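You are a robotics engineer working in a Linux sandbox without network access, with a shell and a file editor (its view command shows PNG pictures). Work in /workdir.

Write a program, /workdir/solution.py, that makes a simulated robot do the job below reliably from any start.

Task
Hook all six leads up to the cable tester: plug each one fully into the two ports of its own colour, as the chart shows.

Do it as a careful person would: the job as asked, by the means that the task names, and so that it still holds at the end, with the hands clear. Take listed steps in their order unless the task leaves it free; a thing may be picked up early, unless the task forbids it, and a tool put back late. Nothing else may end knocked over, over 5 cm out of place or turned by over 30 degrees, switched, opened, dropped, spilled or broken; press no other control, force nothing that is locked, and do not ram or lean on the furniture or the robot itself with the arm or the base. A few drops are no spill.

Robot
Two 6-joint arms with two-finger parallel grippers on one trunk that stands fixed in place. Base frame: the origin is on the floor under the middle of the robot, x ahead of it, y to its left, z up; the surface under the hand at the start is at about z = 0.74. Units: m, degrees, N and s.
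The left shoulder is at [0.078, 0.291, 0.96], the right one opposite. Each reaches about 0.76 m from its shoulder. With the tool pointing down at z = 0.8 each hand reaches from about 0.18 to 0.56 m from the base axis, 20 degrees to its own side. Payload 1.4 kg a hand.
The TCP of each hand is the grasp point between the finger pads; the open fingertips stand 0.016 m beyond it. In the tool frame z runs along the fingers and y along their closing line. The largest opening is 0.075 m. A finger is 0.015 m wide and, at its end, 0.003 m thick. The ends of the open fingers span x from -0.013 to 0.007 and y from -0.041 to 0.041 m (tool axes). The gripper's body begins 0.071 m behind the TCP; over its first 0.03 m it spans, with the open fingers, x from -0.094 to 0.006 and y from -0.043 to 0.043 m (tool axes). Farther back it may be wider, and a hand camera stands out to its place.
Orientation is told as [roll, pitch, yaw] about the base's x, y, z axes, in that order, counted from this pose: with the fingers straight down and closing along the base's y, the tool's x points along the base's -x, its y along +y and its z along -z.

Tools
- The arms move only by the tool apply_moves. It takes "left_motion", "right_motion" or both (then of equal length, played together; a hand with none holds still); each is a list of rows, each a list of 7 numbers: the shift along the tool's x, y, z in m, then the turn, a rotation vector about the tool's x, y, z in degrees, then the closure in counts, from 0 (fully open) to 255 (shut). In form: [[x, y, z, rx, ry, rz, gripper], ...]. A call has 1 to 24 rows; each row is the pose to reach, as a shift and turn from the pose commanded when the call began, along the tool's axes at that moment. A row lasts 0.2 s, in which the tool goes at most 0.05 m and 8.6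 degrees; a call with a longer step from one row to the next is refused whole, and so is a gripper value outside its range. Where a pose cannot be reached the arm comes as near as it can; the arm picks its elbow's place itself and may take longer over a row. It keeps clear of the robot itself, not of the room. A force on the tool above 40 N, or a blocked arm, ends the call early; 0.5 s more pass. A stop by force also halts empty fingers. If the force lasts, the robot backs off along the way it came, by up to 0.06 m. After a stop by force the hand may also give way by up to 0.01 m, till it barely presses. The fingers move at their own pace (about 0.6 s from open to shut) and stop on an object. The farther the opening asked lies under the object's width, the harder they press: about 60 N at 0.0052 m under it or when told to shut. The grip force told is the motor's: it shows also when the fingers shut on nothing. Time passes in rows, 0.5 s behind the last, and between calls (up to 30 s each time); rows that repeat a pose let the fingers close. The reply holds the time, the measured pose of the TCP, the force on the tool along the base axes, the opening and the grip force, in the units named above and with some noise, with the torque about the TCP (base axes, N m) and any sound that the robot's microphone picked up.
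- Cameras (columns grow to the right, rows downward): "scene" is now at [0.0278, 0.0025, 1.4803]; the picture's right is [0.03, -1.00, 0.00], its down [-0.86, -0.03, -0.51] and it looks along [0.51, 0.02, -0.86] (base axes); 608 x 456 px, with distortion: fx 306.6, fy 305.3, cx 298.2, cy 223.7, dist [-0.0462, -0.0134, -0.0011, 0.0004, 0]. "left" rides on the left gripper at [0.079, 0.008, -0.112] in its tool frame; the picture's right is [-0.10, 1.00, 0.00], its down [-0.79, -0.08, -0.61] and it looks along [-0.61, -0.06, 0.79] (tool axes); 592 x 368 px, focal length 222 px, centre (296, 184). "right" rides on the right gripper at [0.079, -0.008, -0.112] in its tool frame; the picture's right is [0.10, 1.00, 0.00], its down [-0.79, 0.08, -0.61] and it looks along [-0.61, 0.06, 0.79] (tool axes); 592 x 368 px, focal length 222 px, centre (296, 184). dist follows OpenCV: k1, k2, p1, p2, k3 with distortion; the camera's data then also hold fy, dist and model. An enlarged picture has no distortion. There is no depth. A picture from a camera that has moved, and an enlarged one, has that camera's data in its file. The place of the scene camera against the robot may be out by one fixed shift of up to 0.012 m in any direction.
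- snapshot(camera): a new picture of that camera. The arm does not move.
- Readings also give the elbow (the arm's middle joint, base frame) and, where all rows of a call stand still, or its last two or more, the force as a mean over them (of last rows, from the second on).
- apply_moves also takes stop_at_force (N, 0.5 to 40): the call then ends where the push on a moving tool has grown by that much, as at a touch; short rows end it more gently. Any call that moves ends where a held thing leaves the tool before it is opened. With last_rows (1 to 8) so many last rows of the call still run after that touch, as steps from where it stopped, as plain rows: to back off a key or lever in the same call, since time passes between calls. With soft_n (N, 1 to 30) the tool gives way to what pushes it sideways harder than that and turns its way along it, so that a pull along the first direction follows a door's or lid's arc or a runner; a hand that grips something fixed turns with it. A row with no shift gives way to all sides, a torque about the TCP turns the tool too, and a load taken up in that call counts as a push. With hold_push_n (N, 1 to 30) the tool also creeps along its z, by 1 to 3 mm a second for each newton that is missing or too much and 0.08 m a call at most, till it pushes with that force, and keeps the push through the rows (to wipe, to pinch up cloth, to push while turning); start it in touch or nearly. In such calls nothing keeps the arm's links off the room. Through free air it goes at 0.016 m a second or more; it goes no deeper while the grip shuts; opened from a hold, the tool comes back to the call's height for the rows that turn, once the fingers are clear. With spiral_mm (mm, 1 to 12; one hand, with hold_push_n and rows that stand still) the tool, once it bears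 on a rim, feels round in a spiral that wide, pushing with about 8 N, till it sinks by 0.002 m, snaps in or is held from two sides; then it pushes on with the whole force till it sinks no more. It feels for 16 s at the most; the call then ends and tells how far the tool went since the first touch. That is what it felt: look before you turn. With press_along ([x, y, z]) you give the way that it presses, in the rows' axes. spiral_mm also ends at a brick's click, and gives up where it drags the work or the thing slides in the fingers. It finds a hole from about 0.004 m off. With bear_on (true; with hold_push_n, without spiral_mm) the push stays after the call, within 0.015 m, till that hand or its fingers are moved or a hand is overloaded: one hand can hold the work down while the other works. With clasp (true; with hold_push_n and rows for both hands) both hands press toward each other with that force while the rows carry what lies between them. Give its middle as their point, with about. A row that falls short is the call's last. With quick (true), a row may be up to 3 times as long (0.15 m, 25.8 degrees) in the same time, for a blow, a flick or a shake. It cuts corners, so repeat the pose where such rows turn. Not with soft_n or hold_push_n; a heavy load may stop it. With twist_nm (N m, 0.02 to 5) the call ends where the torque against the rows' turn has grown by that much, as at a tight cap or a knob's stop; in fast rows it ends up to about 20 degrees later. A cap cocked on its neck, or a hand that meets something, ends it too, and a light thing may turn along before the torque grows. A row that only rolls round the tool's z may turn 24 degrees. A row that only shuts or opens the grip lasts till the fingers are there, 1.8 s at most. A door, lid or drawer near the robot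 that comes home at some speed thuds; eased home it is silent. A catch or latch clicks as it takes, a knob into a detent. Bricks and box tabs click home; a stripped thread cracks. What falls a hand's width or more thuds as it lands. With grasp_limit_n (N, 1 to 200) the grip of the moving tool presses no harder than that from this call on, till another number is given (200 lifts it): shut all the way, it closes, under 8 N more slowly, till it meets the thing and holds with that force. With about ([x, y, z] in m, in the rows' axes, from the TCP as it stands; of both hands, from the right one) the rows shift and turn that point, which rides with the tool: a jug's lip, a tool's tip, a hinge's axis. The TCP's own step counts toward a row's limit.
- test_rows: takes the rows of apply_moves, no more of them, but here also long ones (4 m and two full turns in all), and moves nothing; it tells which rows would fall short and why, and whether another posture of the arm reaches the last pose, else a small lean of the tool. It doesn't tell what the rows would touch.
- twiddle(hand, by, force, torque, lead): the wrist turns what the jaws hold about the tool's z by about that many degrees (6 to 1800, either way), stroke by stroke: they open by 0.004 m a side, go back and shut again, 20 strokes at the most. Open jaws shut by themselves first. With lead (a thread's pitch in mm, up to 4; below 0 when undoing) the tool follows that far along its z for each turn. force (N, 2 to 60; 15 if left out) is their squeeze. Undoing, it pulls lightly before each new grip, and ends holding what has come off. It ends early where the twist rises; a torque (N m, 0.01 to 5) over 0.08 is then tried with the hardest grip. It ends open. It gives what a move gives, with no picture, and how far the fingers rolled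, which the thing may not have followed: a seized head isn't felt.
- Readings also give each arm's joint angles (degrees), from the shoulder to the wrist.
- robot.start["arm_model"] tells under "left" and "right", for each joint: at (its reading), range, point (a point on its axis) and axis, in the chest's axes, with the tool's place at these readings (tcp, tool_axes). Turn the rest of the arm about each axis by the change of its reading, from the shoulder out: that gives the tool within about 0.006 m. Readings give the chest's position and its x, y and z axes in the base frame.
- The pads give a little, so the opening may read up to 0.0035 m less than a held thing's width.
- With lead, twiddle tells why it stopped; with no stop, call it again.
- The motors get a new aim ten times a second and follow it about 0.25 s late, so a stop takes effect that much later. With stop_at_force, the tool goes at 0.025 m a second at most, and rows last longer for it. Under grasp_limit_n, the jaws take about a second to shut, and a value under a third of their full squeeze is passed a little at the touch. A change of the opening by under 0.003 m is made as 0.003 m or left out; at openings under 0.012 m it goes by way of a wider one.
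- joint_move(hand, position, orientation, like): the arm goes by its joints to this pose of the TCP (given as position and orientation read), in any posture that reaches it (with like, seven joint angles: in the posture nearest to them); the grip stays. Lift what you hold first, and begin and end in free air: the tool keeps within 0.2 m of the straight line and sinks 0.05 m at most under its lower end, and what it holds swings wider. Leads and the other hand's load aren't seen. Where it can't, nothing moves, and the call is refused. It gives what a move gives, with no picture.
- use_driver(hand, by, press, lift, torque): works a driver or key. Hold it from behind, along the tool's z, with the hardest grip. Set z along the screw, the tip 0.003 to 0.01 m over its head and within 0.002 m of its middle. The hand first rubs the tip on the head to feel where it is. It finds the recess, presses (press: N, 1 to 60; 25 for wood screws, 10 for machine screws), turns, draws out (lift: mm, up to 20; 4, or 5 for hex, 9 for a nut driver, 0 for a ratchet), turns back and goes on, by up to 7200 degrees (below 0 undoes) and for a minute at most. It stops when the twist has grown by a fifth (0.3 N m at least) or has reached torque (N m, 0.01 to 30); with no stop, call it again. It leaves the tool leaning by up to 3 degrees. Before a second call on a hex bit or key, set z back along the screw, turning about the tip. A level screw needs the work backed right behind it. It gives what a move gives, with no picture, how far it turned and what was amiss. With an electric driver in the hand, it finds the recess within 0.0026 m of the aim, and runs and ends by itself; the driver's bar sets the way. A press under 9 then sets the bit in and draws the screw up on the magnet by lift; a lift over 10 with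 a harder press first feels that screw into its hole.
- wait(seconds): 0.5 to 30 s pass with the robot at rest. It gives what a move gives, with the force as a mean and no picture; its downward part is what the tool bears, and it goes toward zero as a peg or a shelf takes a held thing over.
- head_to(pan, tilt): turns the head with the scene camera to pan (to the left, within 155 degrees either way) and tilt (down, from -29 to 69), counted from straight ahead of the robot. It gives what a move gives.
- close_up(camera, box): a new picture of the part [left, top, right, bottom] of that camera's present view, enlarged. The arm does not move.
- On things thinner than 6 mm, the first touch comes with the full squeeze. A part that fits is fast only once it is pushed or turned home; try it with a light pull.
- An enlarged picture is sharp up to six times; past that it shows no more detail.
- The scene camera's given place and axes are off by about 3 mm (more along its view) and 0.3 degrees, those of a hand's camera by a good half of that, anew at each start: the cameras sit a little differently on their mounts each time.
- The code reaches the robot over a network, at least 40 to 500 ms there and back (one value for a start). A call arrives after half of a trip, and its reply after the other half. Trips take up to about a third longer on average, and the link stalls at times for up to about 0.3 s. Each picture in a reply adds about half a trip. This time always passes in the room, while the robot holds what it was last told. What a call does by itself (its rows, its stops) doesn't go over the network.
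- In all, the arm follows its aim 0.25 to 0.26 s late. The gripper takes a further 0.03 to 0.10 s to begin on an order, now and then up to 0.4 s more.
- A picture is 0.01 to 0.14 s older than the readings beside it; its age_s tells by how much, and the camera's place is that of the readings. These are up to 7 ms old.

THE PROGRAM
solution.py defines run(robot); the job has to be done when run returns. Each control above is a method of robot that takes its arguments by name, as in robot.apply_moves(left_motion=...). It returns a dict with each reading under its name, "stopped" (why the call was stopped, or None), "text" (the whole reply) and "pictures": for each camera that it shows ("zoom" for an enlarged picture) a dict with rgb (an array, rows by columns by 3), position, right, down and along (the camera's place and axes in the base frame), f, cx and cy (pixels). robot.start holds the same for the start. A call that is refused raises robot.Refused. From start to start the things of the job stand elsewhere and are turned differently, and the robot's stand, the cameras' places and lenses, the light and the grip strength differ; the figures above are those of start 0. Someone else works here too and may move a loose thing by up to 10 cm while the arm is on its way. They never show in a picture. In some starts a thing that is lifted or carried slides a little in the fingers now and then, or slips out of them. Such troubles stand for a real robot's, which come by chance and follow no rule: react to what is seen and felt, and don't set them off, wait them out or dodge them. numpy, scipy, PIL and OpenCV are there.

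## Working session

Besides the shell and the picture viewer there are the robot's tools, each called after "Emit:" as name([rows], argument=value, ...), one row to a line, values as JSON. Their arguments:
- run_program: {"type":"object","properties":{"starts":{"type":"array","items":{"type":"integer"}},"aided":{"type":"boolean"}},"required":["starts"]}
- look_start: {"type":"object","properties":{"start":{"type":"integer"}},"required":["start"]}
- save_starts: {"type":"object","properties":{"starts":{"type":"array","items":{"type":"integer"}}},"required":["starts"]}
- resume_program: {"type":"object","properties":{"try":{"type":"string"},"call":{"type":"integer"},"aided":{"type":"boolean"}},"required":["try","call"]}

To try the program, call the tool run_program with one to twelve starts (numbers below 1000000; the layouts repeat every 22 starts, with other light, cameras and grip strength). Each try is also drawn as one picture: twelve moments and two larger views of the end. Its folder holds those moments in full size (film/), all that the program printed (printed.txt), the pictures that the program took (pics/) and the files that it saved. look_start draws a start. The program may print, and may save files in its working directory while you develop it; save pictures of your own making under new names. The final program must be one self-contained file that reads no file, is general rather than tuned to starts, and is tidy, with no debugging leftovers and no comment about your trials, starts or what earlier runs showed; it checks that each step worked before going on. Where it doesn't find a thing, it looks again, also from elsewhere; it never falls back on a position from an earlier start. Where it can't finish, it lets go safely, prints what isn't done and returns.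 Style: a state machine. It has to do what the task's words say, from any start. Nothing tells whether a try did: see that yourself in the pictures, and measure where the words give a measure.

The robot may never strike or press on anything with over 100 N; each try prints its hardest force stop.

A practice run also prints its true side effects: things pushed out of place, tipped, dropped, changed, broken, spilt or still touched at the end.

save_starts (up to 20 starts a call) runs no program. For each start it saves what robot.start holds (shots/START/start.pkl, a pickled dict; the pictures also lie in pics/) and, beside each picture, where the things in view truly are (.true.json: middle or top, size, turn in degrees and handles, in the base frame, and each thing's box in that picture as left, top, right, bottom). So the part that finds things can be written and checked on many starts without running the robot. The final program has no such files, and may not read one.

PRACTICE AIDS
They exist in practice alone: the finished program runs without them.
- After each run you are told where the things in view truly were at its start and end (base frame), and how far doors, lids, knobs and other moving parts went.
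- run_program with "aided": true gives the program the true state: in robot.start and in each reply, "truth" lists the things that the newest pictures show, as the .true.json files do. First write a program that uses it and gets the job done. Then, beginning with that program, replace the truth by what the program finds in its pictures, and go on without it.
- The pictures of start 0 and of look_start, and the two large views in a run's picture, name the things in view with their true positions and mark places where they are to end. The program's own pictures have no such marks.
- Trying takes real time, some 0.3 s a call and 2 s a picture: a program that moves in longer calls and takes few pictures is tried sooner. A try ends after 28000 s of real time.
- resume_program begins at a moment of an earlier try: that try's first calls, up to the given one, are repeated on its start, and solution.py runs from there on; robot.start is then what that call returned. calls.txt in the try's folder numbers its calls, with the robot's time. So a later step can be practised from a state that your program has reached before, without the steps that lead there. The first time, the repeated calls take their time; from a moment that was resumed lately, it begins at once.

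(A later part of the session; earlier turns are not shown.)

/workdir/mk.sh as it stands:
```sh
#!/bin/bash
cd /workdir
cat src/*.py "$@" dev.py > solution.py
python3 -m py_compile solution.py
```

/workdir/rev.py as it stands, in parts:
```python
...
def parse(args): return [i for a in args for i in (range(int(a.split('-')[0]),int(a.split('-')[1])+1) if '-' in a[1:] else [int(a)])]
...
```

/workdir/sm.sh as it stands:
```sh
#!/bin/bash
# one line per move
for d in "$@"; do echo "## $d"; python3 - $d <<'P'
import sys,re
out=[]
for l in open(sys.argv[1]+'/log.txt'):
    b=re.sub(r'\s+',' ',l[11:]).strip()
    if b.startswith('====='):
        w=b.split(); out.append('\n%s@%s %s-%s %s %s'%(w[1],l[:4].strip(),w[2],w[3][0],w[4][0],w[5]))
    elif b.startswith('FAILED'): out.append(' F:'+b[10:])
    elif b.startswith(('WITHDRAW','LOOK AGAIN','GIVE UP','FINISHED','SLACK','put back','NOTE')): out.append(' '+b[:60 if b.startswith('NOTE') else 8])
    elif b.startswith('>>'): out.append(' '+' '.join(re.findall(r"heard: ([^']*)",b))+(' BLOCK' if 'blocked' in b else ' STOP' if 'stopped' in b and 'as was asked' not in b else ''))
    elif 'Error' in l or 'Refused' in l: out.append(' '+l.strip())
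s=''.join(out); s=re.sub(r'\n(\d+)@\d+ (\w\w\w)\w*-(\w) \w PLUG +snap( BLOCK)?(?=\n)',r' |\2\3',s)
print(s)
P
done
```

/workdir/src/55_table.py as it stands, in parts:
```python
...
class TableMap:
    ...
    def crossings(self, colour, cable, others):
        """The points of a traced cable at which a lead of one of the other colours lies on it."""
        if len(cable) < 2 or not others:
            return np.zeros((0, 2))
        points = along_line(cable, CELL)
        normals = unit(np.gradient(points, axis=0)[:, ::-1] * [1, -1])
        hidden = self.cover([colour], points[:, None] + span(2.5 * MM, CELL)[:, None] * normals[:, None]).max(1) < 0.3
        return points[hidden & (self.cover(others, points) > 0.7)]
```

```bash
cd /workdir && cat src/80_job.py
```

```text
# --------------------------------------------------------------------------
# The job, as a state machine: each state does one step, checks it and
# returns the next state.
# --------------------------------------------------------------------------

HEAD_POSES = ((0, 58), (14, 54), (-14, 54), (0, 45), (30, 50), (-30, 50))
SAFE_HEIGHT = 0.07              # a pinch this high clears the seated plugs and their cables
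HOVER = 0.023
GAP, HIGH = 4 * MM, 0.7 * MM    # the pin's tip is lined up this far before and over the port's middle
FLUSH_GAP = 0.8 * MM            # a plug that is seen to stand off farther is pushed home again
LATCHED_GAP = 2.6 * MM          # up to here it has snapped in already
END_ON = 12                     # degrees of dip from which the camera cannot tell how a held plug points
BACKDROPS = {"red": "blue", "blue": "red", "black": "yellow", "yellow": "green", "green": "yellow", "white": "green"}
TABLE_SEARCH = pose_grid([span(0.015, 0.003), span(0.011, 0.0012), 0], [0, 0, span(16, 4)])
TABLE_DOUBT = spread([6, 6, 1.5], [1, 2, 10])
RAISED_SEARCH = pose_grid([span(0.009, 0.003), span(0.006, 0.0012), 0], [0, span(30, 15), span(12, 6)])
HAND_SEARCH = pose_grid([span(0.01, 0.002), 0, span(0.005, 0.001)], [0, span(21, 3), 0])
HAND_DOUBT = spread([3, 0.5, 3], [1, 8, 1])
SLIP_SEARCH = pose_grid([np.arange(-14, 1) * MM, 0, span(MM, 0.5 * MM)], [0, 0, 0])
MOVE_LIMIT, RESEAT_LIMIT, REFUSAL_LIMIT = 56, 3, 4


class Job:
    def __init__(self, robot):
        self.link = Link(robot)
        self.head = Head(self.link)
        self.arms = [Arm(self.link, side) for side in ("left", "right")]
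        self.seated = set()
        self.in_doubt = False           # whether the seated plugs need a look
        self.setbacks = {name: [] for name in PORTS}    # where each end was taken without getting it home
        self.peeled, self.reseated = [], []
        self.rolls = {}                 # which way each plug was last tipped over
        self.gaps = {}                  # how far the seated plugs stood off their ports at the last look
        self.moves_made = self.fruitless_looks = self.entries = self.refusals = 0
        self.layout = self.move = self.arm = self.end = None
        self.held = self.taken = None   # the plug's pose in the pinch's frame, now and as it was gripped
        self.depth = 0.0                # how far the pin is in its port

    def run(self):
        state = self.set_up
        while state:
            try:
                state = state()
            except self.link.robot.Refused:
                log("NOTE refused", __import__("traceback").format_exc())
                state = self.recover

    # -- Getting ready

    def set_up(self):
        for arm in self.arms:
            arm.park()
        if not any(self.head.find_tester(*aim) for aim in HEAD_POSES):
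            return self.report
        return self.survey if all(self.calibrate(arm) for arm in self.arms) else self.report

    def calibrate(self, arm):
        """Finds the camera's place on the hand, then the hand's true pose from two looks at the ports."""
        arm.base, out = self.head.base, arm.outward
        for y in (0.42, 0.36, 0.24, 0.12):
            arm.move(pose([-0.2, y * out, 0.12], euler(pitch=35)), pace=0.04)
            if arm.find_mount():
                break
        good_looks = 0
        for x, y, z, pitch, yaw in ((-0.15, 0.25, 0.1, 10, -10), (-0.1, 0.12, 0.07, 0, 0),
                                    (-0.12, 0.18, 0.08, 5, 0), (-0.1, 0.22, 0.07, 0, 0)):
            arm.move(pose([x, y * out, z], euler(0, pitch, yaw * out)))
            good_looks += arm.look() is not None
            if good_looks == 2:
                break
        arm.move(at_height(arm.pinch, 0.15))
        arm.park()
        return good_looks == 2

    # -- Choosing

    def survey(self):
        self.layout = Layout(self.head.survey(wide=self.fruitless_looks > 0), set(self.seated))
        tag(seated=self.seated, setbacks={k: list(v) for k, v in self.setbacks.items()}, errors=[a.errors.copy() for a in self.arms])
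        if len(self.seated) == len(PORTS) or self.in_doubt or "pop" in self.link.sounds:
            return self.inspect
        return self.plan

    def planner(self):
        return Planner(self.layout, self.arms, self.setbacks)

    def plan(self):
        move = self.planner().best_move(self.peeled)
        return self.look_again if move is None else self.begin(move)

    def look_again(self):
        log("LOOK AGAIN")
        while self.fruitless_looks < 3:
            self.fruitless_looks += 1
            if self.head.find_tester(*HEAD_POSES[self.fruitless_looks % 3]):
                return self.survey
        return self.give_up

    def measure_gaps(self):
        """Looks whether the plugs that were seated are still home, from elsewhere too if one seems not to be."""
        gaps = self.gaps = dict.fromkeys(sorted(self.seated), np.inf)
        for aim in HEAD_POSES[:3]:
            if max(gaps.values(), default=0) > FLUSH_GAP and self.head.find_tester(*aim):
                gaps.update({name: min(gap, gaps[name]) for name, gap in self.head.plug_gaps(gaps).items()})
        return gaps

    def inspect(self):
        """Has a plug that stands off pushed home again, and one that has come out plugged in anew."""
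        self.link.sounds, self.in_doubt, gaps = "", False, self.measure_gaps()
        spent = {name for name in gaps if self.reseated.count(name) >= RESEAT_LIMIT}
        self.seated = {name for name, gap in gaps.items() if gap < (LATCHED_GAP if name in spent else np.inf)}
        for name in sorted(self.seated - spent):
            if gaps[name] > FLUSH_GAP:
                self.reseated.append(name)
                self.layout, self.in_doubt = Layout(self.layout.table, self.seated - {name}), True
                move = self.planner().reseat(name, gaps[name])
                return self.survey if move is None else self.begin(move)
        return self.report if len(self.seated) == len(PORTS) else self.survey

    def begin(self, move):
        if self.move and self.move.way == move.way == "lift" and self.end.name == move.end.name:
            self.setbacks[self.end.name].append(self.move.place[:2, 3])
        self.move, self.arm, self.end, self.depth = move, move.arm, move.end, 0.0
        tag(move=(self.end.name, self.arm.side, move.place @ move.stance, move.spot, move.way))
        log("=====", self.moves_made, *self.end.name, self.arm.side, move.way.upper(), show(move.place)[[0, 1, 5]], show(move.stance)[4:], "" if move.spot is None else show(move.spot)[[0, 1, 5]])
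        self.moves_made += 1
        self.peeled += [self.end.colour] * (move.way == "peel")
        self.fruitless_looks = self.entries = self.refusals = 0
        return self.approach if self.moves_made <= MOVE_LIMIT else self.give_up

    def failed(self, state):
        self.setbacks[self.end.name].append(self.move.place[:2, 3])
        log("FAILED in", __import__("sys")._getframe(1).f_code.co_name)
        return state

    # -- Taking hold

    def approach(self):
        arm, grasp = self.arm, self.move.place @ self.move.stance
        arm.opening = self.move.opening
        if not arm.move(at_height(grasp, 0.14), shifted(grasp, SAFE_HEIGHT * UP), pace=0.04):
            return self.failed(self.clear)
        arm.look()
        if not arm.move(shifted(grasp, HOVER * UP), pace=0.02):
            return self.failed(self.clear)
        arm.look()
        if self.move.way == "reseat":
            return self.reseat
        return self.take_cable if self.move.by_cable else self.take_plug

    def sight_plug(self):
        """The plug's pose as the hand's camera sees it, on the table or raised by a cable; None if not there."""
        arm, end, outline = self.arm, self.end, Silhouette(self.end.colour)
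        middle = apply(end.plug, end.kind.middle)
        view = arm.zoom(apply(inv(arm.pinch), middle), 3)
        plug, share = outline.fit(view, inv(arm.camera), end.plug, TABLE_SEARCH, TABLE_DOUBT)
        log("  sight", show(offset(end.plug, plug)), share)
        if share < 0.6 and end.colour in SIDEWAYS:
            tipped, better = Silhouette(end.colour, SIDEWAYS).fit(
                view, inv(arm.camera), at_height(end.plug, end.kind.width / 2), TABLE_SEARCH, TABLE_DOUBT)
            log("  sight sideways", show(offset(end.plug, tipped)), better)
            if better > share + 0.15:
                plug, share = at_height(tipped, end.kind.height / 2), better
        for height in middle[2] + np.array([0.005, 0.015, 0.025]) if share < 0.6 else ():
            guess = shifted(end.plug, self.layout.table.along_sight(middle, height) - middle)
            raised, better = outline.fit(view, inv(arm.camera), guess, RAISED_SEARCH, spread(4, [15, 15, 10]))
            log("  sight raised", show(offset(end.plug, raised)), better)
            if better > share + 0.15:
                plug, share = raised, better - 0.15
        return plug if share > (0.25 if self.move.way == "slide" else 0.4) else None

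    def shut_at(self, place):
        arm, grasp = self.arm, place @ self.move.stance
        arm.lower(grasp)
        ahead, _, above = offset(grasp, arm.pinch)[:3]
        if ahead > 3 * MM and above < 4 * MM and self.move.way == "plug":
            arm.move(grasp @ pose([-ahead, 0, max(above, 0)]), pace=0.004)
        if not self.move.by_cable:
            arm.grip(0, LIGHT_GRIP)
            log("  light", arm.reading("gripper_width") / MM, arm.reading("gripper_force"))
        # The full squeeze is kept from a plug that is caught together with something else.
        if self.move.by_cable or arm.reading("gripper_width") < self.end.kind.width + 1.5 * MM:
            arm.grip(0)
        log("  shut", show(offset(grasp, arm.pinch)), "width", arm.reading("gripper_width") / MM, self.end.kind.width / MM, arm.reading("gripper_force"))

    def holding(self):
        width, kind = self.arm.reading("gripper_width"), self.end.kind
        if self.move.by_cable:
            return 0.5 * MM < width < 8 * MM
        return kind.width - 3 * MM < width < kind.width + 0.3 * MM and not self.holding_sideways()

    def holding_sideways(self):
        kind = self.end.kind
        return not kind.is_round and kind.height - 3 * MM < self.arm.reading("gripper_width") < kind.height

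    def take_plug(self):
        plug = self.sight_plug()
        if plug is None:
            return self.failed(self.clear)
        dip = np.clip(angles(plug)[1], 0, 25) * (self.move.way == "plug")
        self.shut_at(place_on(plug, self.end.kind) @ pose(rotation=euler(pitch=dip)))
        held = inv(self.arm.pinch) @ plug
        self.held = self.taken = pose([np.hypot(*held[:2, 3]), 0, held[2, 3]], euler(pitch=angles(held)[1]))
        if not self.holding():
            return self.failed(self.roll_over if self.holding_sideways() else self.let_go)
        return {"plug": self.carry, "lift": self.lay_down, "slide": self.drag}[self.move.way]

    def take_cable(self):
        self.shut_at(at_height(self.move.place, -3 * MM))
        self.arm.zoom([0, 0, 0.005], 2.5)  # DEV
        # A cable that is nipped at the very fingertips shows no width, yet can be drawn along the table.
        if not (self.holding() or self.move.way == "tug" and self.arm.pinch[2, 3] < 2 * MM):
            return self.failed(self.let_go)
        return self.peel if self.move.way == "peel" else self.drag

    # -- Carrying

    def drag(self):
        move, height = self.move, 5 * MM
        self.arm.move(at_height(self.arm.pinch, height), at_height(move.spot @ move.stance, height), pace=0.012)
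        self.setbacks[self.end.name].append(move.place[:2, 3])
        return self.let_go

    def roll_over(self):
        """Tips a flat plug that lies on its side onto its face."""
        arm, name = self.arm, self.end.name
        self.rolls[name], rolled = self.planner().rolled(self.move, self.rolls.get(name))
        log("NOTE roll", None if rolled is None else show(rolled))
        if rolled is None:
            return self.drag if self.move.way == "slide" else self.let_go
        upright = pose(rolled[:3, 3], arm.pinch[:3, :3])
        arm.move(upright, shifted(rolled, 4 * MM * UP), rolled, pace=0.02)
        arm.grip(self.move.opening)
        away = rolled @ inv(PINCH) @ pose([0, 0, -0.035]) @ PINCH
        arm.move(away, at_height(upright, 0.05), pace=0.02)
        return self.clear

    def peel(self):
        """Lifts a lead by its bend till it hangs free of the others, and lays it out again, plugs first."""
        arm, move = self.arm, self.move
        lifted, high, across, *down = peeling_path(arm.pinch, move.spot @ move.stance, move.length)
        laid = arm.move(lifted, high, pace=0.02) and arm.move(across, pace=0.02) and arm.move(*down, pace=0.015)
        return self.let_go if laid else self.failed(self.set_down)

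    def bring_to(self, target, retreat):
        """Draws the held plug back, lifts it over the other leads and brings it down to a pose."""
        start = self.arm.pinch
        back = shifted(start, -retreat * (start @ inv(self.move.stance))[:3, 0])
        rise = 0.2 if self.layout.passes_loose_plugs(self.end, target[:2, 3]) else 0.05
        height = SAFE_HEIGHT + rise * np.linalg.norm((target - back)[:2, 3])
        over = [at_height(self.arm.between(back, target, share), height) for share in (0.2, 0.7)]
        return self.arm.move(at_height(back, start[2, 3] + 0.01), at_height(back, SAFE_HEIGHT), *over,
                             at_height(target, SAFE_HEIGHT), target, pace=0.025)

    def lay_down(self):
        spot = self.move.spot @ self.move.stance
        if not (self.bring_to(shifted(spot, HOVER * UP), self.layout.retreat(self.end)) and self.holding()):
            return self.failed(self.set_down)
        self.arm.look()
        self.arm.lower(spot)
        return self.let_go

    def put_back(self):
        """Lays the plug down near its port, to be taken anew."""
        self.move.stance = np.eye(4)
        move = self.planner().lift(self.end, [(self.arm, self.move.stance)], self.arm.pinch[:2, 3])
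        self.move.spot = self.move.place if move is None else move.spot
        log("  put back", show(self.move.spot))
        return self.lay_down

    def pinch_for(self, depth, high=0.0):
        """The pinch's pose at which the pin is this deep in its port."""
        return pose(self.end.port + [depth - self.end.kind.pin, 0, high]) @ inv(self.held)

    def gauging_pose(self):
        """A pose in which the held plug stands out well from what the camera sees behind it."""
        sight = self.held[:3, 3] + 0.3 * self.end.kind.height * UP - self.arm.mount[:3, 3]
        band = PORTS[BACKDROPS[self.end.colour], self.end.box] + 0.018 * UP
        return pose(band - sight * (1 + 0.045 / sight[0]) - self.arm.mount[:3, 3])

    def carry(self):
        arrived = self.bring_to(self.gauging_pose(), self.layout.retreat(self.end))
        if not self.holding():
            return self.failed(self.set_down)
        return self.gauge if arrived else self.failed(self.put_back)

    # -- Plugging in

    def gauge(self):
        """Measures how the plug sits in the fingers, and whether it can go home like that."""
        arm, outline = self.arm, Silhouette(self.end.colour, glare=1)
        arm.look()
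        view = arm.zoom(apply(self.held, self.end.kind.middle), 5)
        held, share = outline.fit(view, inv(arm.mount), self.taken, HAND_SEARCH, HAND_DOUBT)
        log("  gauge", show(held), "change", show(offset(self.held, held))[[0, 2, 4]], share)
        if share < 0.35 or angles(held)[1] > END_ON + 4 * len(self.setbacks[self.end.name][2:]):
            return self.failed(self.put_back)
        self.held = held
        home = self.pinch_for(self.end.kind.pin)
        log("  clearance", self.layout.clearance(home, self.end.kind.width) / MM)
        if self.layout.clearance(home, self.end.kind.width) < 3 * MM or not arm.joints_for(home)[1]:
            return self.failed(self.put_back)
        return self.line_up

    def tip(self, pinch):
        """Where the pin's tip is, from the middle of its port."""
        return apply(pinch @ self.held, [self.end.kind.pin, 0, 0]) - self.end.port

    def line_up(self):
        arm, before = self.arm, self.pinch_for(-0.015)
        arm.move(at_height(before, arm.pinch[2, 3]), before, pace=0.015)
        for attempt in range(7):
            arm.settle(self.pinch_for(-GAP, HIGH))
            seen = arm.look() is not None
            miss = self.tip(arm.pinch) - [-GAP, 0, HIGH]
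            log("    miss", miss / MM, "sag", np.degrees(arm.sag))
            if not self.holding():
                return self.failed(self.set_down)
            if seen and np.linalg.norm(miss[1:]) < (1.0 + 0.15 * attempt) * MM:
                return self.feed
        return self.withdraw

    def press(self, steps):
        """Goes through depths and forces along the pin, then looks how far off the port's axis its tip is."""
        axis, front = self.held[:3, 0], self.held[:3, 3]
        targets = [self.pinch_for(depth, HIGH * (depth < 2 * MM)) for depth, _ in steps]
        heard = len(self.link.sounds)
        self.arm.follow(targets, [force * np.r_[axis, np.cross(front, axis)] for _, force in steps])
        if "snap" in self.link.sounds[heard:]:
            self.seated.add(self.end.name)
        seen = self.arm.look(learn=False)
        tip = self.tip(self.arm.pinch if seen is None else seen)
        log("    press to %.1f f %.0f" % (steps[-1][0] / MM, max(f for _, f in steps)), "tip", tip / MM, self.arm.reading("force"))
        self.depth = tip[0]
        return np.linalg.norm(tip[1:])

    def feed(self):
        """Eases the pin in by short steps, pressing harder only while it is on the port's axis."""
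        force, goal = 3.0, max(self.end.kind.pin - 11 * MM, 3 * MM)
        aside = self.press([(-1.5 * MM, 0), (0, 0), (1.5 * MM, 0), (3 * MM, 0.5), (4 * MM, 1.5), (4 * MM, force)])
        for _ in range(12):
            if self.end.name in self.seated or self.depth > (goal if force < 14 else 4 * MM) and aside < 3.5 * MM:
                return self.press_home
            if aside > (2.2 * MM if self.depth < 1.5 * MM else 3.5 * MM) or force > 14:
                break
            before = self.depth
            ahead = min(before + 5 * MM, self.end.kind.pin)
            aside = self.press([((before + ahead) / 2, force), (ahead, force + 2), (ahead, force + 2)])
            force += 3.5 * (self.depth < before + 2.5 * MM)
        return self.withdraw

    def reseat(self):
        """Squarely grips a plug that stands off its port and pushes it home; the next look tells whether it went."""
        arm, grasp, gap = self.arm, self.move.place @ self.move.stance, -self.end.plug[0, 3]
        arm.settle(shifted(grasp, 0.04 * UP))
        arm.look()
        arm.move(grasp, pace=0.006)
        arm.grip(0)
        arm.look(learn=False)  # DEV
        log("  regrip", show(offset(self.move.place @ self.move.stance, arm.pinch)), "gap", gap / MM, "width", arm.reading("gripper_width") / MM)
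        if not self.holding():
            return self.let_go
        self.held = self.taken = inv(arm.pinch) @ self.end.plug
        self.depth = self.end.kind.pin - gap
        tries = self.reseated.count(self.end.name)
        if gap > LATCHED_GAP and tries > 1:
            self.seated.remove(self.end.name)
            return self.press_home
        self.push(16 + 4 * tries)
        return self.let_go

    def push(self, top):
        """One firm push. The wrist is relieved again within the call."""
        ahead = np.clip(self.end.kind.pin, self.depth + MM, self.depth + 8 * MM)
        return self.press([(ahead - MM, force) for force in np.linspace(8, top, 4)]
                          + [(ahead, top * share) for share in (1, 1, 0.66, 0.33, 0.05)])

    def press_home(self):
        """Pushes harder each time till the plug snaps in, then once more to have it fully home."""
        aside = 0.0
        for top in (20, 26, 32, 34, 34):
            if self.end.name in self.seated or aside > 4.5 * MM:
                break
            aside = self.push(top)
        if self.end.name not in self.seated:
            return self.check_flush if aside < 2 * MM else self.withdraw
        self.push(20)
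        return self.let_go

    def check_flush(self):
        """After the hardest push with no snap heard, a plug that is seen to sit against its port counts as home."""
        arm, outline = self.arm, Silhouette(self.end.colour, glare=1)
        view = arm.zoom(apply(self.held, self.end.kind.middle), 5)
        held = outline.search(view, inv(arm.mount), self.held, SLIP_SEARCH)[0]
        log("NOTE flush?", self.depth / MM, show(offset(self.held, held)))
        if self.depth + offset(self.held, held)[0] < self.end.kind.pin - MM:
            return self.withdraw
        self.seated.add(self.end.name)
        self.in_doubt = True
        return self.let_go

    def withdraw(self):
        """Draws the pin out again, for another try or to lay the plug down."""
        log("WITHDRAW")
        force = 4.0
        for _ in range(14):
            before = self.depth
            if before < 1.5 * MM:
                break
            self.press([(before - MM, -force / 3), (before - 2 * MM, -force * 2 / 3), (before - 3 * MM, -force),
                        (before - 3 * MM, -force), (before - 5 * MM, -2)])
            force = min(force + 5, 30) if self.depth > before - 2 * MM else 6.0
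        self.seated.discard(self.end.name)
        self.arm.move(self.pinch_for(-0.015), pace=0.008)
        self.arm.take_up_slack()
        self.depth = 0.0
        self.entries += 1
        if not self.holding():
            return self.failed(self.set_down)
        if self.entries >= 4:
            return self.failed(self.put_back)
        target = self.gauging_pose()
        self.arm.move(at_height(self.arm.pinch, target[2, 3]), target)
        return self.gauge

    # -- Leaving

    def recover(self):
        """After a refused call the move is broken off, and the job too if even that keeps being refused."""
        self.refusals += 1
        return self.failed(self.set_down) if self.move and self.refusals < REFUSAL_LIMIT else self.report

    def set_down(self):
        """Lowers whatever the fingers still hold to the table."""
        arm = self.arm
        if arm.opening == 0 and arm.reading("gripper_width") > 0.5 * MM:
            below = at_height(arm.pinch, 2 * GRASP_HEIGHT)
            if self.layout.clearance(below, self.move.opening) > 3 * MM and arm.reaches(below):
                arm.move(shifted(below, HOVER * UP), pace=0.02)
            else:
                below = self.move.place @ self.move.stance
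                self.bring_to(shifted(below, HOVER * UP), 0.0)
            arm.lower(below)
        return self.let_go

    def let_go(self):
        arm = self.arm
        arm.move(arm.pinch)
        arm.grip(max(arm.reading("gripper_width") + 9 * MM, 14 * MM))
        return self.clear

    def clear(self):
        arm = self.arm
        start = arm.pinch
        arm.move(shifted(start @ pose([-4 * MM, 0, 0]), 0.05 * UP),
                 at_height(shifted(start, [-0.03, 0, 0]), 0.17), pace=0.025)
        arm.park()
        return self.survey

    def give_up(self):
        self.measure_gaps()
        return self.report

    def report(self):
        missing = [" ".join(name) for name in PORTS if name not in self.seated or self.gaps.get(name, 0) > FLUSH_GAP]
        log("GIVE UP" if missing else "FINISHED", missing)
        print("Not fully plugged in: " + ", ".join(missing) if missing else "All six leads are hooked up.")


def run(robot):
    Job(robot).run()
```

```bash
cd /workdir && sed -i 's/self.cover(others, points) > 0.7)/self.cover(others, points) > 0.45)/' src/55_table.py && grep -n "0.45)\]" src/55_table.py && ./mk.sh && python3 -c "import ast;ast.parse(open('solution.py').read())" && cat s.sh
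```

```text
186:        return points[hidden & (self.cover(others, points) > 0.45)]
#!/bin/bash
./sm.sh runs/$1_* | sed 's/  */ /g' | tr '\n' ' ' | sed 's/## /\n/g'; echo
grep -E "stopped in|out of reach|NOTE|thud|pop" runs/$1_*/log.txt | grep -v "as much as was asked;" | grep -v blocked | sed 's/runs.//;s/.log.txt//;s/  */ /g' | cut -c1-190
```

Emit:
run_program(starts=[117,139,227,249])

```text
start 117: the program ran to its end; ended at 988 s after 666 calls; force stops 0; side effects: none; picture: runs/034_start117/film.png
truly, at the start (base frame, m): white lead middle [0.303, 0.037, 0.744]; white plug middle [0.436, 0.122, 0.747], turned -68.0 degrees; white plug middle [0.451, 0.089, 0.747], turned -65.0 degrees; yellow lead middle [0.343, 0.427, 0.742]; yellow plug middle [0.472, 0.355, 0.746], turned -129.0 degrees; yellow plug middle [0.44, 0.315, 0.746], turned -129.0 degrees; green lead middle [0.366, -0.184, 0.744]; green plug middle [0.506, -0.142, 0.746], turned -84.0 degrees; green plug middle [0.51, -0.194, 0.746], turned -84.0 degrees; blue lead middle [0.342, 0.221, 0.742]; blue plug middle [0.487, 0.247, 0.747], turned -90.0 degrees; blue plug middle [0.487, 0.195, 0.747], turned -90.0 degrees; red lead middle [0.317, 0.003, 0.744]; red plug middle [0.466, 0.016, 0.746], turned -92.0 degrees; red plug middle [0.456, -0.034, 0.746], turned -92.0 degrees; black lead middle [0.297, -0.249, 0.744]
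truly, at the end (base frame, m): white lead middle [0.437, -0.039, 0.76]; white plug middle [0.547, 0.112, 0.782], turned -90.0 degrees; white plug middle [0.547, -0.238, 0.782], turned -90.0 degrees; yellow lead middle [0.431, 0.03, 0.762]; yellow plug middle [0.542, 0.202, 0.782], turned -90.0 degrees; yellow plug middle [0.542, -0.148, 0.782], turned -90.0 degrees; green lead middle [0.435, -0.018, 0.759]; green plug middle [0.54, 0.157, 0.782], turned -90.0 degrees; green plug middle [0.54, -0.193, 0.782], turned -90.0 degrees; blue lead middle [0.434, 0.118, 0.756]; blue plug middle [0.541, 0.292, 0.782], turned -89.0 degrees; blue plug middle [0.541, -0.057, 0.782], turned -91.0 degrees; red lead middle [0.452, 0.138, 0.759]; red plug middle [0.539, 0.337, 0.782], turned -90.0 degrees; red plug middle [0.538, -0.013, 0.781], turned -90.0 degrees; black lead middle [0.441, 0.072, 0.77]
All six leads are hooked up.
real 1701 cpu 64

start 139: the program ran to its end; ended at 873 s after 629 calls; force stops 0; side effects: none; picture: runs/034_start139/film.png
truly, at the start (base frame, m): white lead middle [0.303, 0.037, 0.744]; white plug middle [0.436, 0.122, 0.747], turned -68.0 degrees; white plug middle [0.451, 0.089, 0.747], turned -64.0 degrees; yellow lead middle [0.343, 0.427, 0.742]; yellow plug middle [0.472, 0.355, 0.746], turned -129.0 degrees; yellow plug middle [0.439, 0.315, 0.746], turned -129.0 degrees; green lead middle [0.366, -0.184, 0.744]; green plug middle [0.506, -0.142, 0.746], turned -84.0 degrees; green plug middle [0.51, -0.194, 0.746], turned -84.0 degrees; blue lead middle [0.342, 0.221, 0.742]; blue plug middle [0.487, 0.247, 0.747], turned -90.0 degrees; blue plug middle [0.487, 0.195, 0.747], turned -90.0 degrees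; red lead middle [0.317, 0.003, 0.744]; red plug middle [0.466, 0.016, 0.746], turned -92.0 degrees; red plug middle [0.456, -0.034, 0.746], turned -91.0 degrees; black lead middle [0.297, -0.249, 0.744]
truly, at the end (base frame, m): white lead middle [0.443, -0.035, 0.758]; white plug middle [0.547, 0.113, 0.782], turned -90.0 degrees; white plug middle [0.547, -0.237, 0.782], turned -90.0 degrees; yellow lead middle [0.432, 0.03, 0.762]; yellow plug middle [0.542, 0.202, 0.782], turned -90.0 degrees; yellow plug middle [0.542, -0.147, 0.782], turned -90.0 degrees; green lead middle [0.432, -0.017, 0.76]; green plug middle [0.54, 0.157, 0.782], turned -90.0 degrees; green plug middle [0.54, -0.192, 0.782], turned -90.0 degrees; blue lead middle [0.435, 0.121, 0.757]; blue plug middle [0.541, 0.292, 0.782], turned -89.0 degrees; blue plug middle [0.541, -0.057, 0.782], turned -92.0 degrees; red lead middle [0.449, 0.138, 0.758]; red plug middle [0.538, 0.338, 0.782], turned -90.0 degrees; red plug middle [0.538, -0.013, 0.782], turned -89.0 degrees; black lead middle [0.428, 0.073, 0.764]
All six leads are hooked up.
real 1444 cpu 54

start 227: the program ran to its end; ended at 816 s after 631 calls; force stops 0; side effects: none; picture: runs/034_start227/film.png
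truly, at the start (base frame, m): white lead middle [0.303, 0.037, 0.744]; white plug middle [0.436, 0.122, 0.747], turned -68.0 degrees; white plug middle [0.451, 0.089, 0.747], turned -65.0 degrees; yellow lead middle [0.343, 0.427, 0.742]; yellow plug middle [0.472, 0.355, 0.746], turned -129.0 degrees; yellow plug middle [0.44, 0.315, 0.746], turned -129.0 degrees; green lead middle [0.366, -0.184, 0.744]; green plug middle [0.506, -0.142, 0.746], turned -84.0 degrees; green plug middle [0.51, -0.194, 0.746], turned -84.0 degrees; blue lead middle [0.342, 0.221, 0.742]; blue plug middle [0.487, 0.247, 0.747], turned -90.0 degrees; blue plug middle [0.487, 0.195, 0.747], turned -90.0 degrees; red lead middle [0.317, 0.003, 0.744]; red plug middle [0.466, 0.016, 0.746], turned -92.0 degrees; red plug middle [0.456, -0.034, 0.746], turned -92.0 degrees; black lead middle [0.297, -0.249, 0.744]
truly, at the end (base frame, m): white lead middle [0.433, -0.042, 0.76]; white plug middle [0.547, 0.112, 0.782], turned -90.0 degrees; white plug middle [0.547, -0.238, 0.782], turned -90.0 degrees; yellow lead middle [0.431, 0.028, 0.763]; yellow plug middle [0.542, 0.202, 0.782], turned -90.0 degrees; yellow plug middle [0.542, -0.148, 0.782], turned -90.0 degrees; green lead middle [0.434, -0.016, 0.759]; green plug middle [0.54, 0.157, 0.782], turned -90.0 degrees; green plug middle [0.54, -0.193, 0.782], turned -90.0 degrees; blue lead middle [0.434, 0.116, 0.757]; blue plug middle [0.541, 0.292, 0.782], turned -89.0 degrees; blue plug middle [0.541, -0.057, 0.782], turned -90.0 degrees; red lead middle [0.442, 0.139, 0.756]; red plug middle [0.538, 0.337, 0.781], turned -89.0 degrees; red plug middle [0.538, -0.013, 0.781], turned -90.0 degrees; black lead middle [0.427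, 0.074, 0.762]
All six leads are hooked up.
real 1295 cpu 58

start 249: the program ran to its end; ended at 963 s after 672 calls; force stops 0; side effects: none; picture: runs/034_start249/film.png
truly, at the start (base frame, m): white lead middle [0.303, 0.037, 0.744]; white plug middle [0.436, 0.122, 0.747], turned -68.0 degrees; white plug middle [0.451, 0.089, 0.747], turned -65.0 degrees; yellow lead middle [0.343, 0.427, 0.742]; yellow plug middle [0.472, 0.355, 0.746], turned -129.0 degrees; yellow plug middle [0.44, 0.315, 0.746], turned -129.0 degrees; green lead middle [0.366, -0.184, 0.744]; green plug middle [0.506, -0.142, 0.746], turned -84.0 degrees; green plug middle [0.51, -0.194, 0.746], turned -84.0 degrees; blue lead middle [0.342, 0.221, 0.742]; blue plug middle [0.487, 0.247, 0.747], turned -90.0 degrees; blue plug middle [0.487, 0.195, 0.747], turned -90.0 degrees; red lead middle [0.317, 0.003, 0.744]; red plug middle [0.466, 0.016, 0.746], turned -92.0 degrees; red plug middle [0.456, -0.034, 0.746], turned -92.0 degrees; black lead middle [0.297, -0.249, 0.744]
truly, at the end (base frame, m): white lead middle [0.48, -0.018, 0.769]; white plug middle [0.547, 0.112, 0.782], turned -90.0 degrees; white plug middle [0.547, -0.237, 0.782], turned -91.0 degrees; yellow lead middle [0.432, 0.028, 0.762]; yellow plug middle [0.542, 0.202, 0.782], turned -90.0 degrees; yellow plug middle [0.542, -0.148, 0.782], turned -90.0 degrees; green lead middle [0.442, -0.024, 0.761]; green plug middle [0.54, 0.157, 0.782], turned -90.0 degrees; green plug middle [0.54, -0.193, 0.781], turned -90.0 degrees; blue lead middle [0.435, 0.118, 0.756]; blue plug middle [0.541, 0.292, 0.782], turned -89.0 degrees; blue plug middle [0.541, -0.057, 0.782], turned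 -91.0 degrees; red lead middle [0.481, 0.121, 0.778]; red plug middle [0.538, 0.336, 0.782], turned -86.0 degrees; red plug middle [0.538, -0.012, 0.782], turned -93.0 degrees; black lead middle [0.428, 0.073, 0.761]
All six leads are hooked up.
real 1645 cpu 57
```

```bash
cd /workdir && ./s.sh 034 | sed -E 's/\|[a-z]{3}[SR] ?/./g'; ./s.sh 034 | head -6 | cut -c1-900
```

```text
runs/034_start117  0@25 white-R l LIFT .2@87 red-S r LIFT ..5@167 green-S r PEEL .7@218 white-R l TUG .9@268 red-S l TUG  10@284 red-S l TUG .12@330 black-S r LIFT  13@350 black-R r SLIDE .15@399 red-S r SLIDE 16@416 red-S l SLIDE ..19@495 black-S r LIFT .21@550 yellow-R l LIFT ..24@644 red-R r RESEAT FINISHED 
runs/034_start139  0@25 white-R l LIFT .2@79 red-S r LIFT ..5@161 green-S r PEEL .7@212 white-R l TUG  8@228 white-R l SLIDE .10@289 red-S l TUG  11@305 red-S l TUG  12@321 red-S l PLUG F:gauge put back ..15@408 red-S l TUG .17@458 yellow-R l LIFT ..20@541 black-S r LIFT .22@593 black-S l PLUG snap FINISHED 
runs/034_start227  0@25 white-R l LIFT .2@81 red-S r LIFT ..5@163 green-S r PEEL .7@216 white-R l TUG  8@232 red-S l TUG  9@248 red-S l TUG ..12@326 red-S l TUG .14@376 green-S r TUG .16@429 black-S r LIFT ..19@513 yellow-R l LIFT ..22@609 red-R r RESEAT FINISHED 
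runs/034_start249  0@25 white-R l LIFT .2@79 red-S l LIFT ..5@165 green-S r PEEL ..8@252 red-S l TUG  9@268 red-S l TUG  10@284 green-S l PLUG F:gauge put back .12@337 red-S l TUG .14@389 green-S r TUG .16@442 black-S r LIFT 17@462 black-R r PLUG WITHDRAW snap 18@521 black-S l PLUG F:take_plug .20@566 yellow-R l LIFT .22@618 yellow-R l LIFT 23@638 yellow-R r PLUG snap FINISHED 

runs/034_start117  0@25 white-R l LIFT |whiS 2@87 red-S r LIFT |redR |bluS 5@167 green-S r PEEL |greR 7@218 white-R l TUG |whiR 9@268 red-S l TUG  10@284 red-S l TUG |bluR 12@330 black-S r LIFT  13@350 black-R r SLIDE |blaR 15@399 red-S r SLIDE 16@416 red-S l SLIDE |redS |greS 19@495 black-S r LIFT |blaS 21@550 yellow-R l LIFT |yelS |yelR 24@644 red-R r RESEAT FINISHED 
runs/034_start139  0@25 white-R l LIFT |whiS 2@79 red-S r LIFT |redR |bluS 5@161 green-S r PEEL |greR 7@212 white-R l TUG  8@228 white-R l SLIDE |whiR 10@289 red-S l TUG  11@305 red-S l TUG  12@321 red-S l PLUG F:gauge put back |bluR |greS 15@408 red-S l TUG |redS 17@458 yellow-R l LIFT |yelS |yelR 20@541 black-S r LIFT |blaR 22@593 black-S l PLUG snap FINISHED 
runs/034_start227  0@25 white-R l LIFT |whiS 2@81 red-S r LIFT |redR |bluS 5@163 green-S r PEEL |greR 7@216 white-R l TUG  8@232 red-S l TUG  9@248 red-S l TUG |whiR |bluR 12@326 red-S l TUG |redS 14@376 green-S r TUG |greS 16@429 black-S r LIFT |blaR |blaS 19@513 yellow-R l LIFT |yelS |yelR 22@609 red-R r RESEAT FINISHED 
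runs/034_start249  0@25 white-R l LIFT |whiS 2@79 red-S l LIFT |redR |bluS 5@165 green-S r PEEL |greR |whiR 8@252 red-S l TUG  9@268 red-S l TUG  10@284 green-S l PLUG F:gauge put back |bluR 12@337 red-S l TUG |redS 14@389 green-S r TUG |greS 16@442 black-S r LIFT 17@462 black-R r PLUG WITHDRAW snap 18@521 black-S l PLUG F:take_plug |blaS 20@566 yellow-R l LIFT |yelS 22@618 yellow-R l LIFT 23@638 yellow-R r PLUG snap FINISHED 
```

```bash
cd /workdir && fs=""; for s in 117 139 227 249; do fs="$fs $(ls runs/034_start$s/pics/*scene*.png | tail -1)"; done; echo $fs; python3 mont.py v/a.png 2 1.3 $fs
```

```text
runs/034_start117/pics/718_scene.png runs/034_start139/pics/680_scene.png runs/034_start227/pics/679_scene.png runs/034_start249/pics/724_scene.png
```

```bash
cd /workdir && fs=""; for s in 117 249; do fs="$fs $(ls runs/034_start$s/pics/*zoom*.png | tail -2)"; done; echo $fs; python3 mont.py v/b.png 2 1.2 $fs
```

```text
runs/034_start117/pics/719_zoom.png runs/034_start117/pics/720_zoom.png runs/034_start249/pics/725_zoom.png runs/034_start249/pics/726_zoom.png
```

View /workdir/v/a.png

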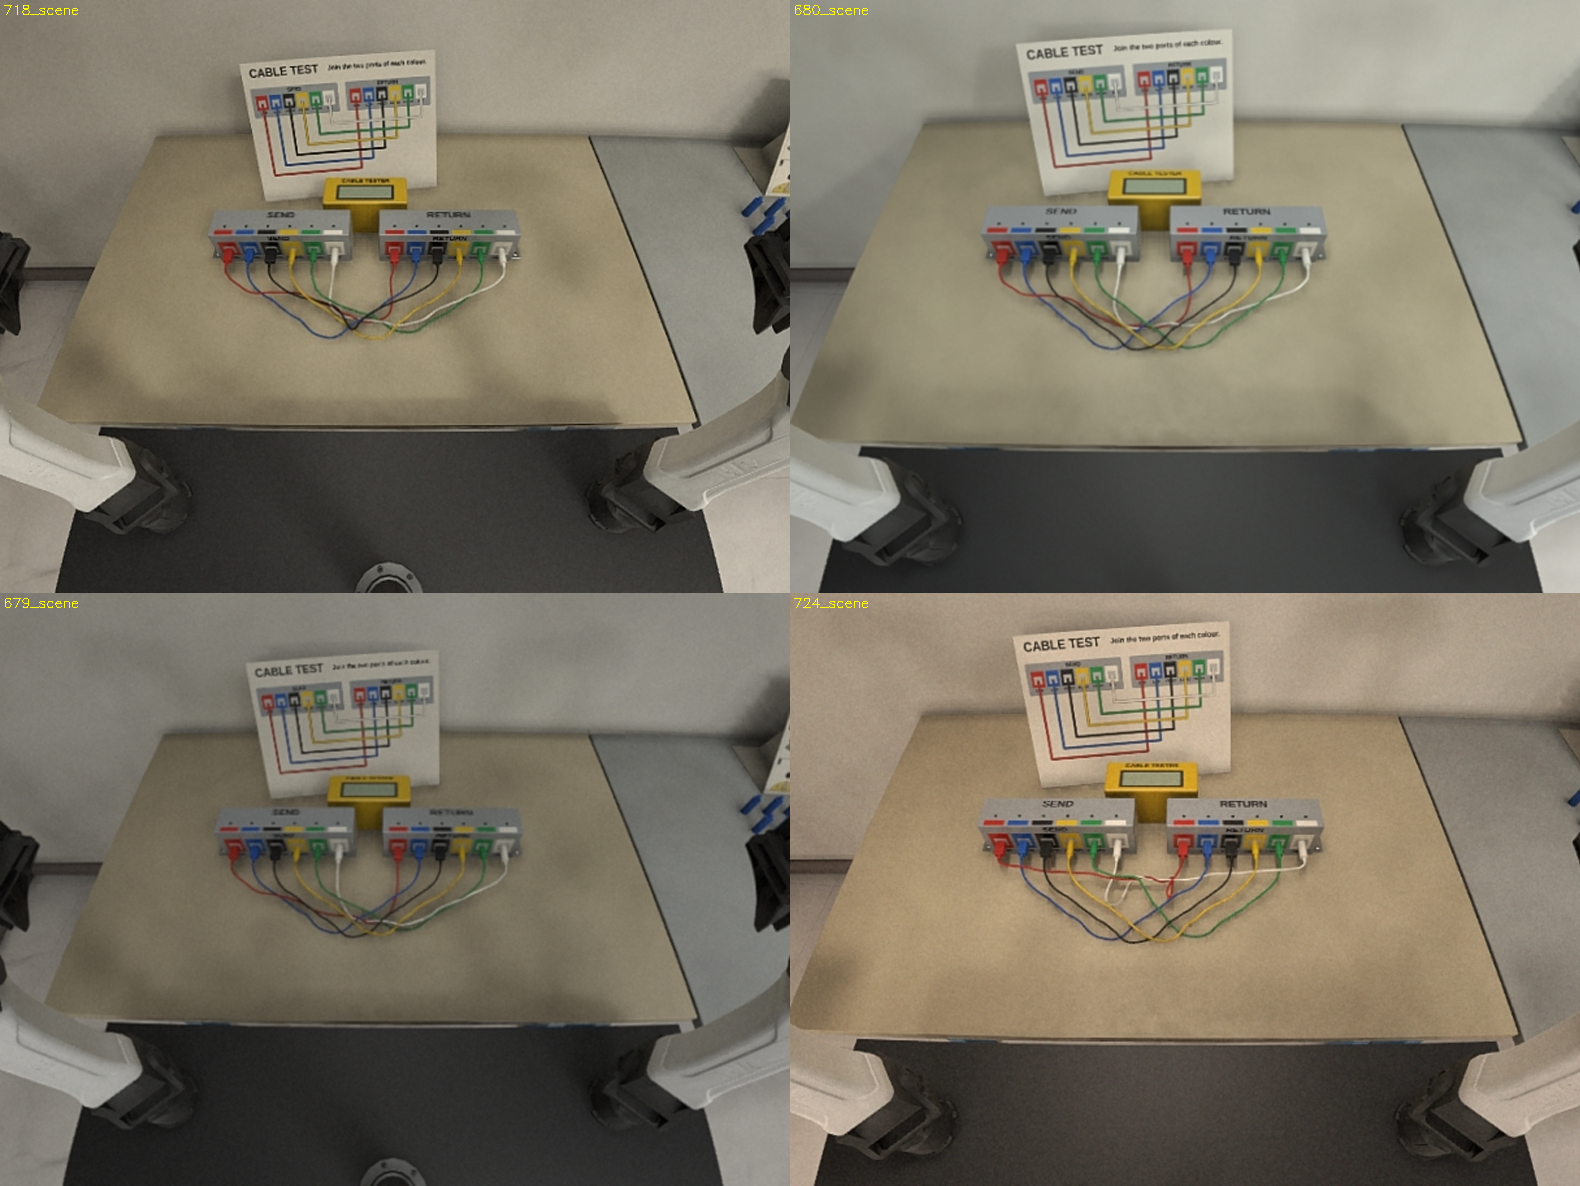

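View /workdir/v/b.png

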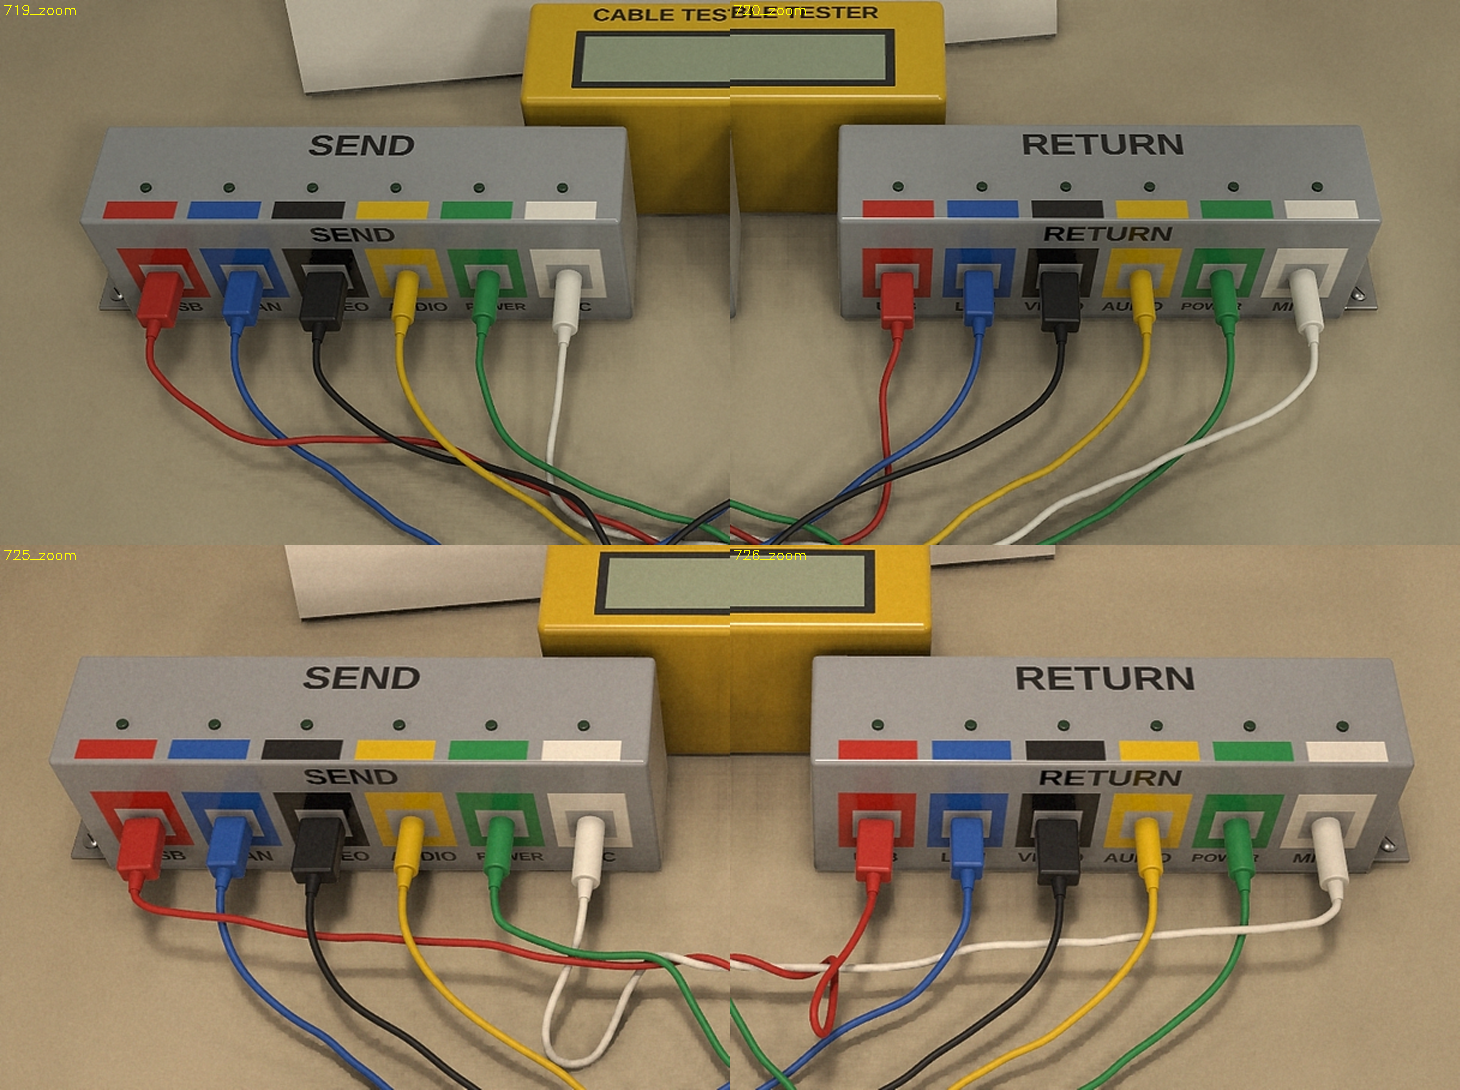

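```bash
cd /workdir && cp -r src old/src_v9 && python3 final.py && cp solution.py old/final_035.py && wc -l solution.py && grep -nE "log\(|tag\(|DEV|open\(|pickle|import " solution.py | head -20 && sed -n 1,30p solution.py
```

```text
1950 lines; longest 120
1957 solution.py
9:import copy
11:import cv2
12:import numpy as np
13:from scipy.optimize import lsq_linear
14:from scipy.spatial.transform import Rotation
250:    return np.log(np.asarray(rgb, np.float32) + 12)
"""Hooks six leads up to a cable tester, each into the two ports of its own colour.

The job runs as a state machine (class Job). The scene camera finds the tester and maps the leads on the
table, and a planner picks the next move: to plug an end in, or first to get it clear of the other leads.
A hand takes the plug, measures with its own camera how it holds it and where the port is, lines it up and
pushes it home till it snaps in. At the end every plug is looked at and, if it stands off, pushed home again.
"""

import copy

import cv2
import numpy as np
from scipy.optimize import lsq_linear
from scipy.spatial.transform import Rotation

MM = 0.001
UP = np.array([0.0, 0.0, 1.0])


# --------------------------------------------------------------------------
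# Poses (4 x 4 matrices)
# --------------------------------------------------------------------------

def rot(vector):
    """Rotation matrix of a rotation vector in radians."""
    return cv2.Rodrigues(np.asarray(vector, float))[0]


def rotvec(matrix):
    return Rotation.from_matrix(matrix[:3, :3]).as_rotvec()
```

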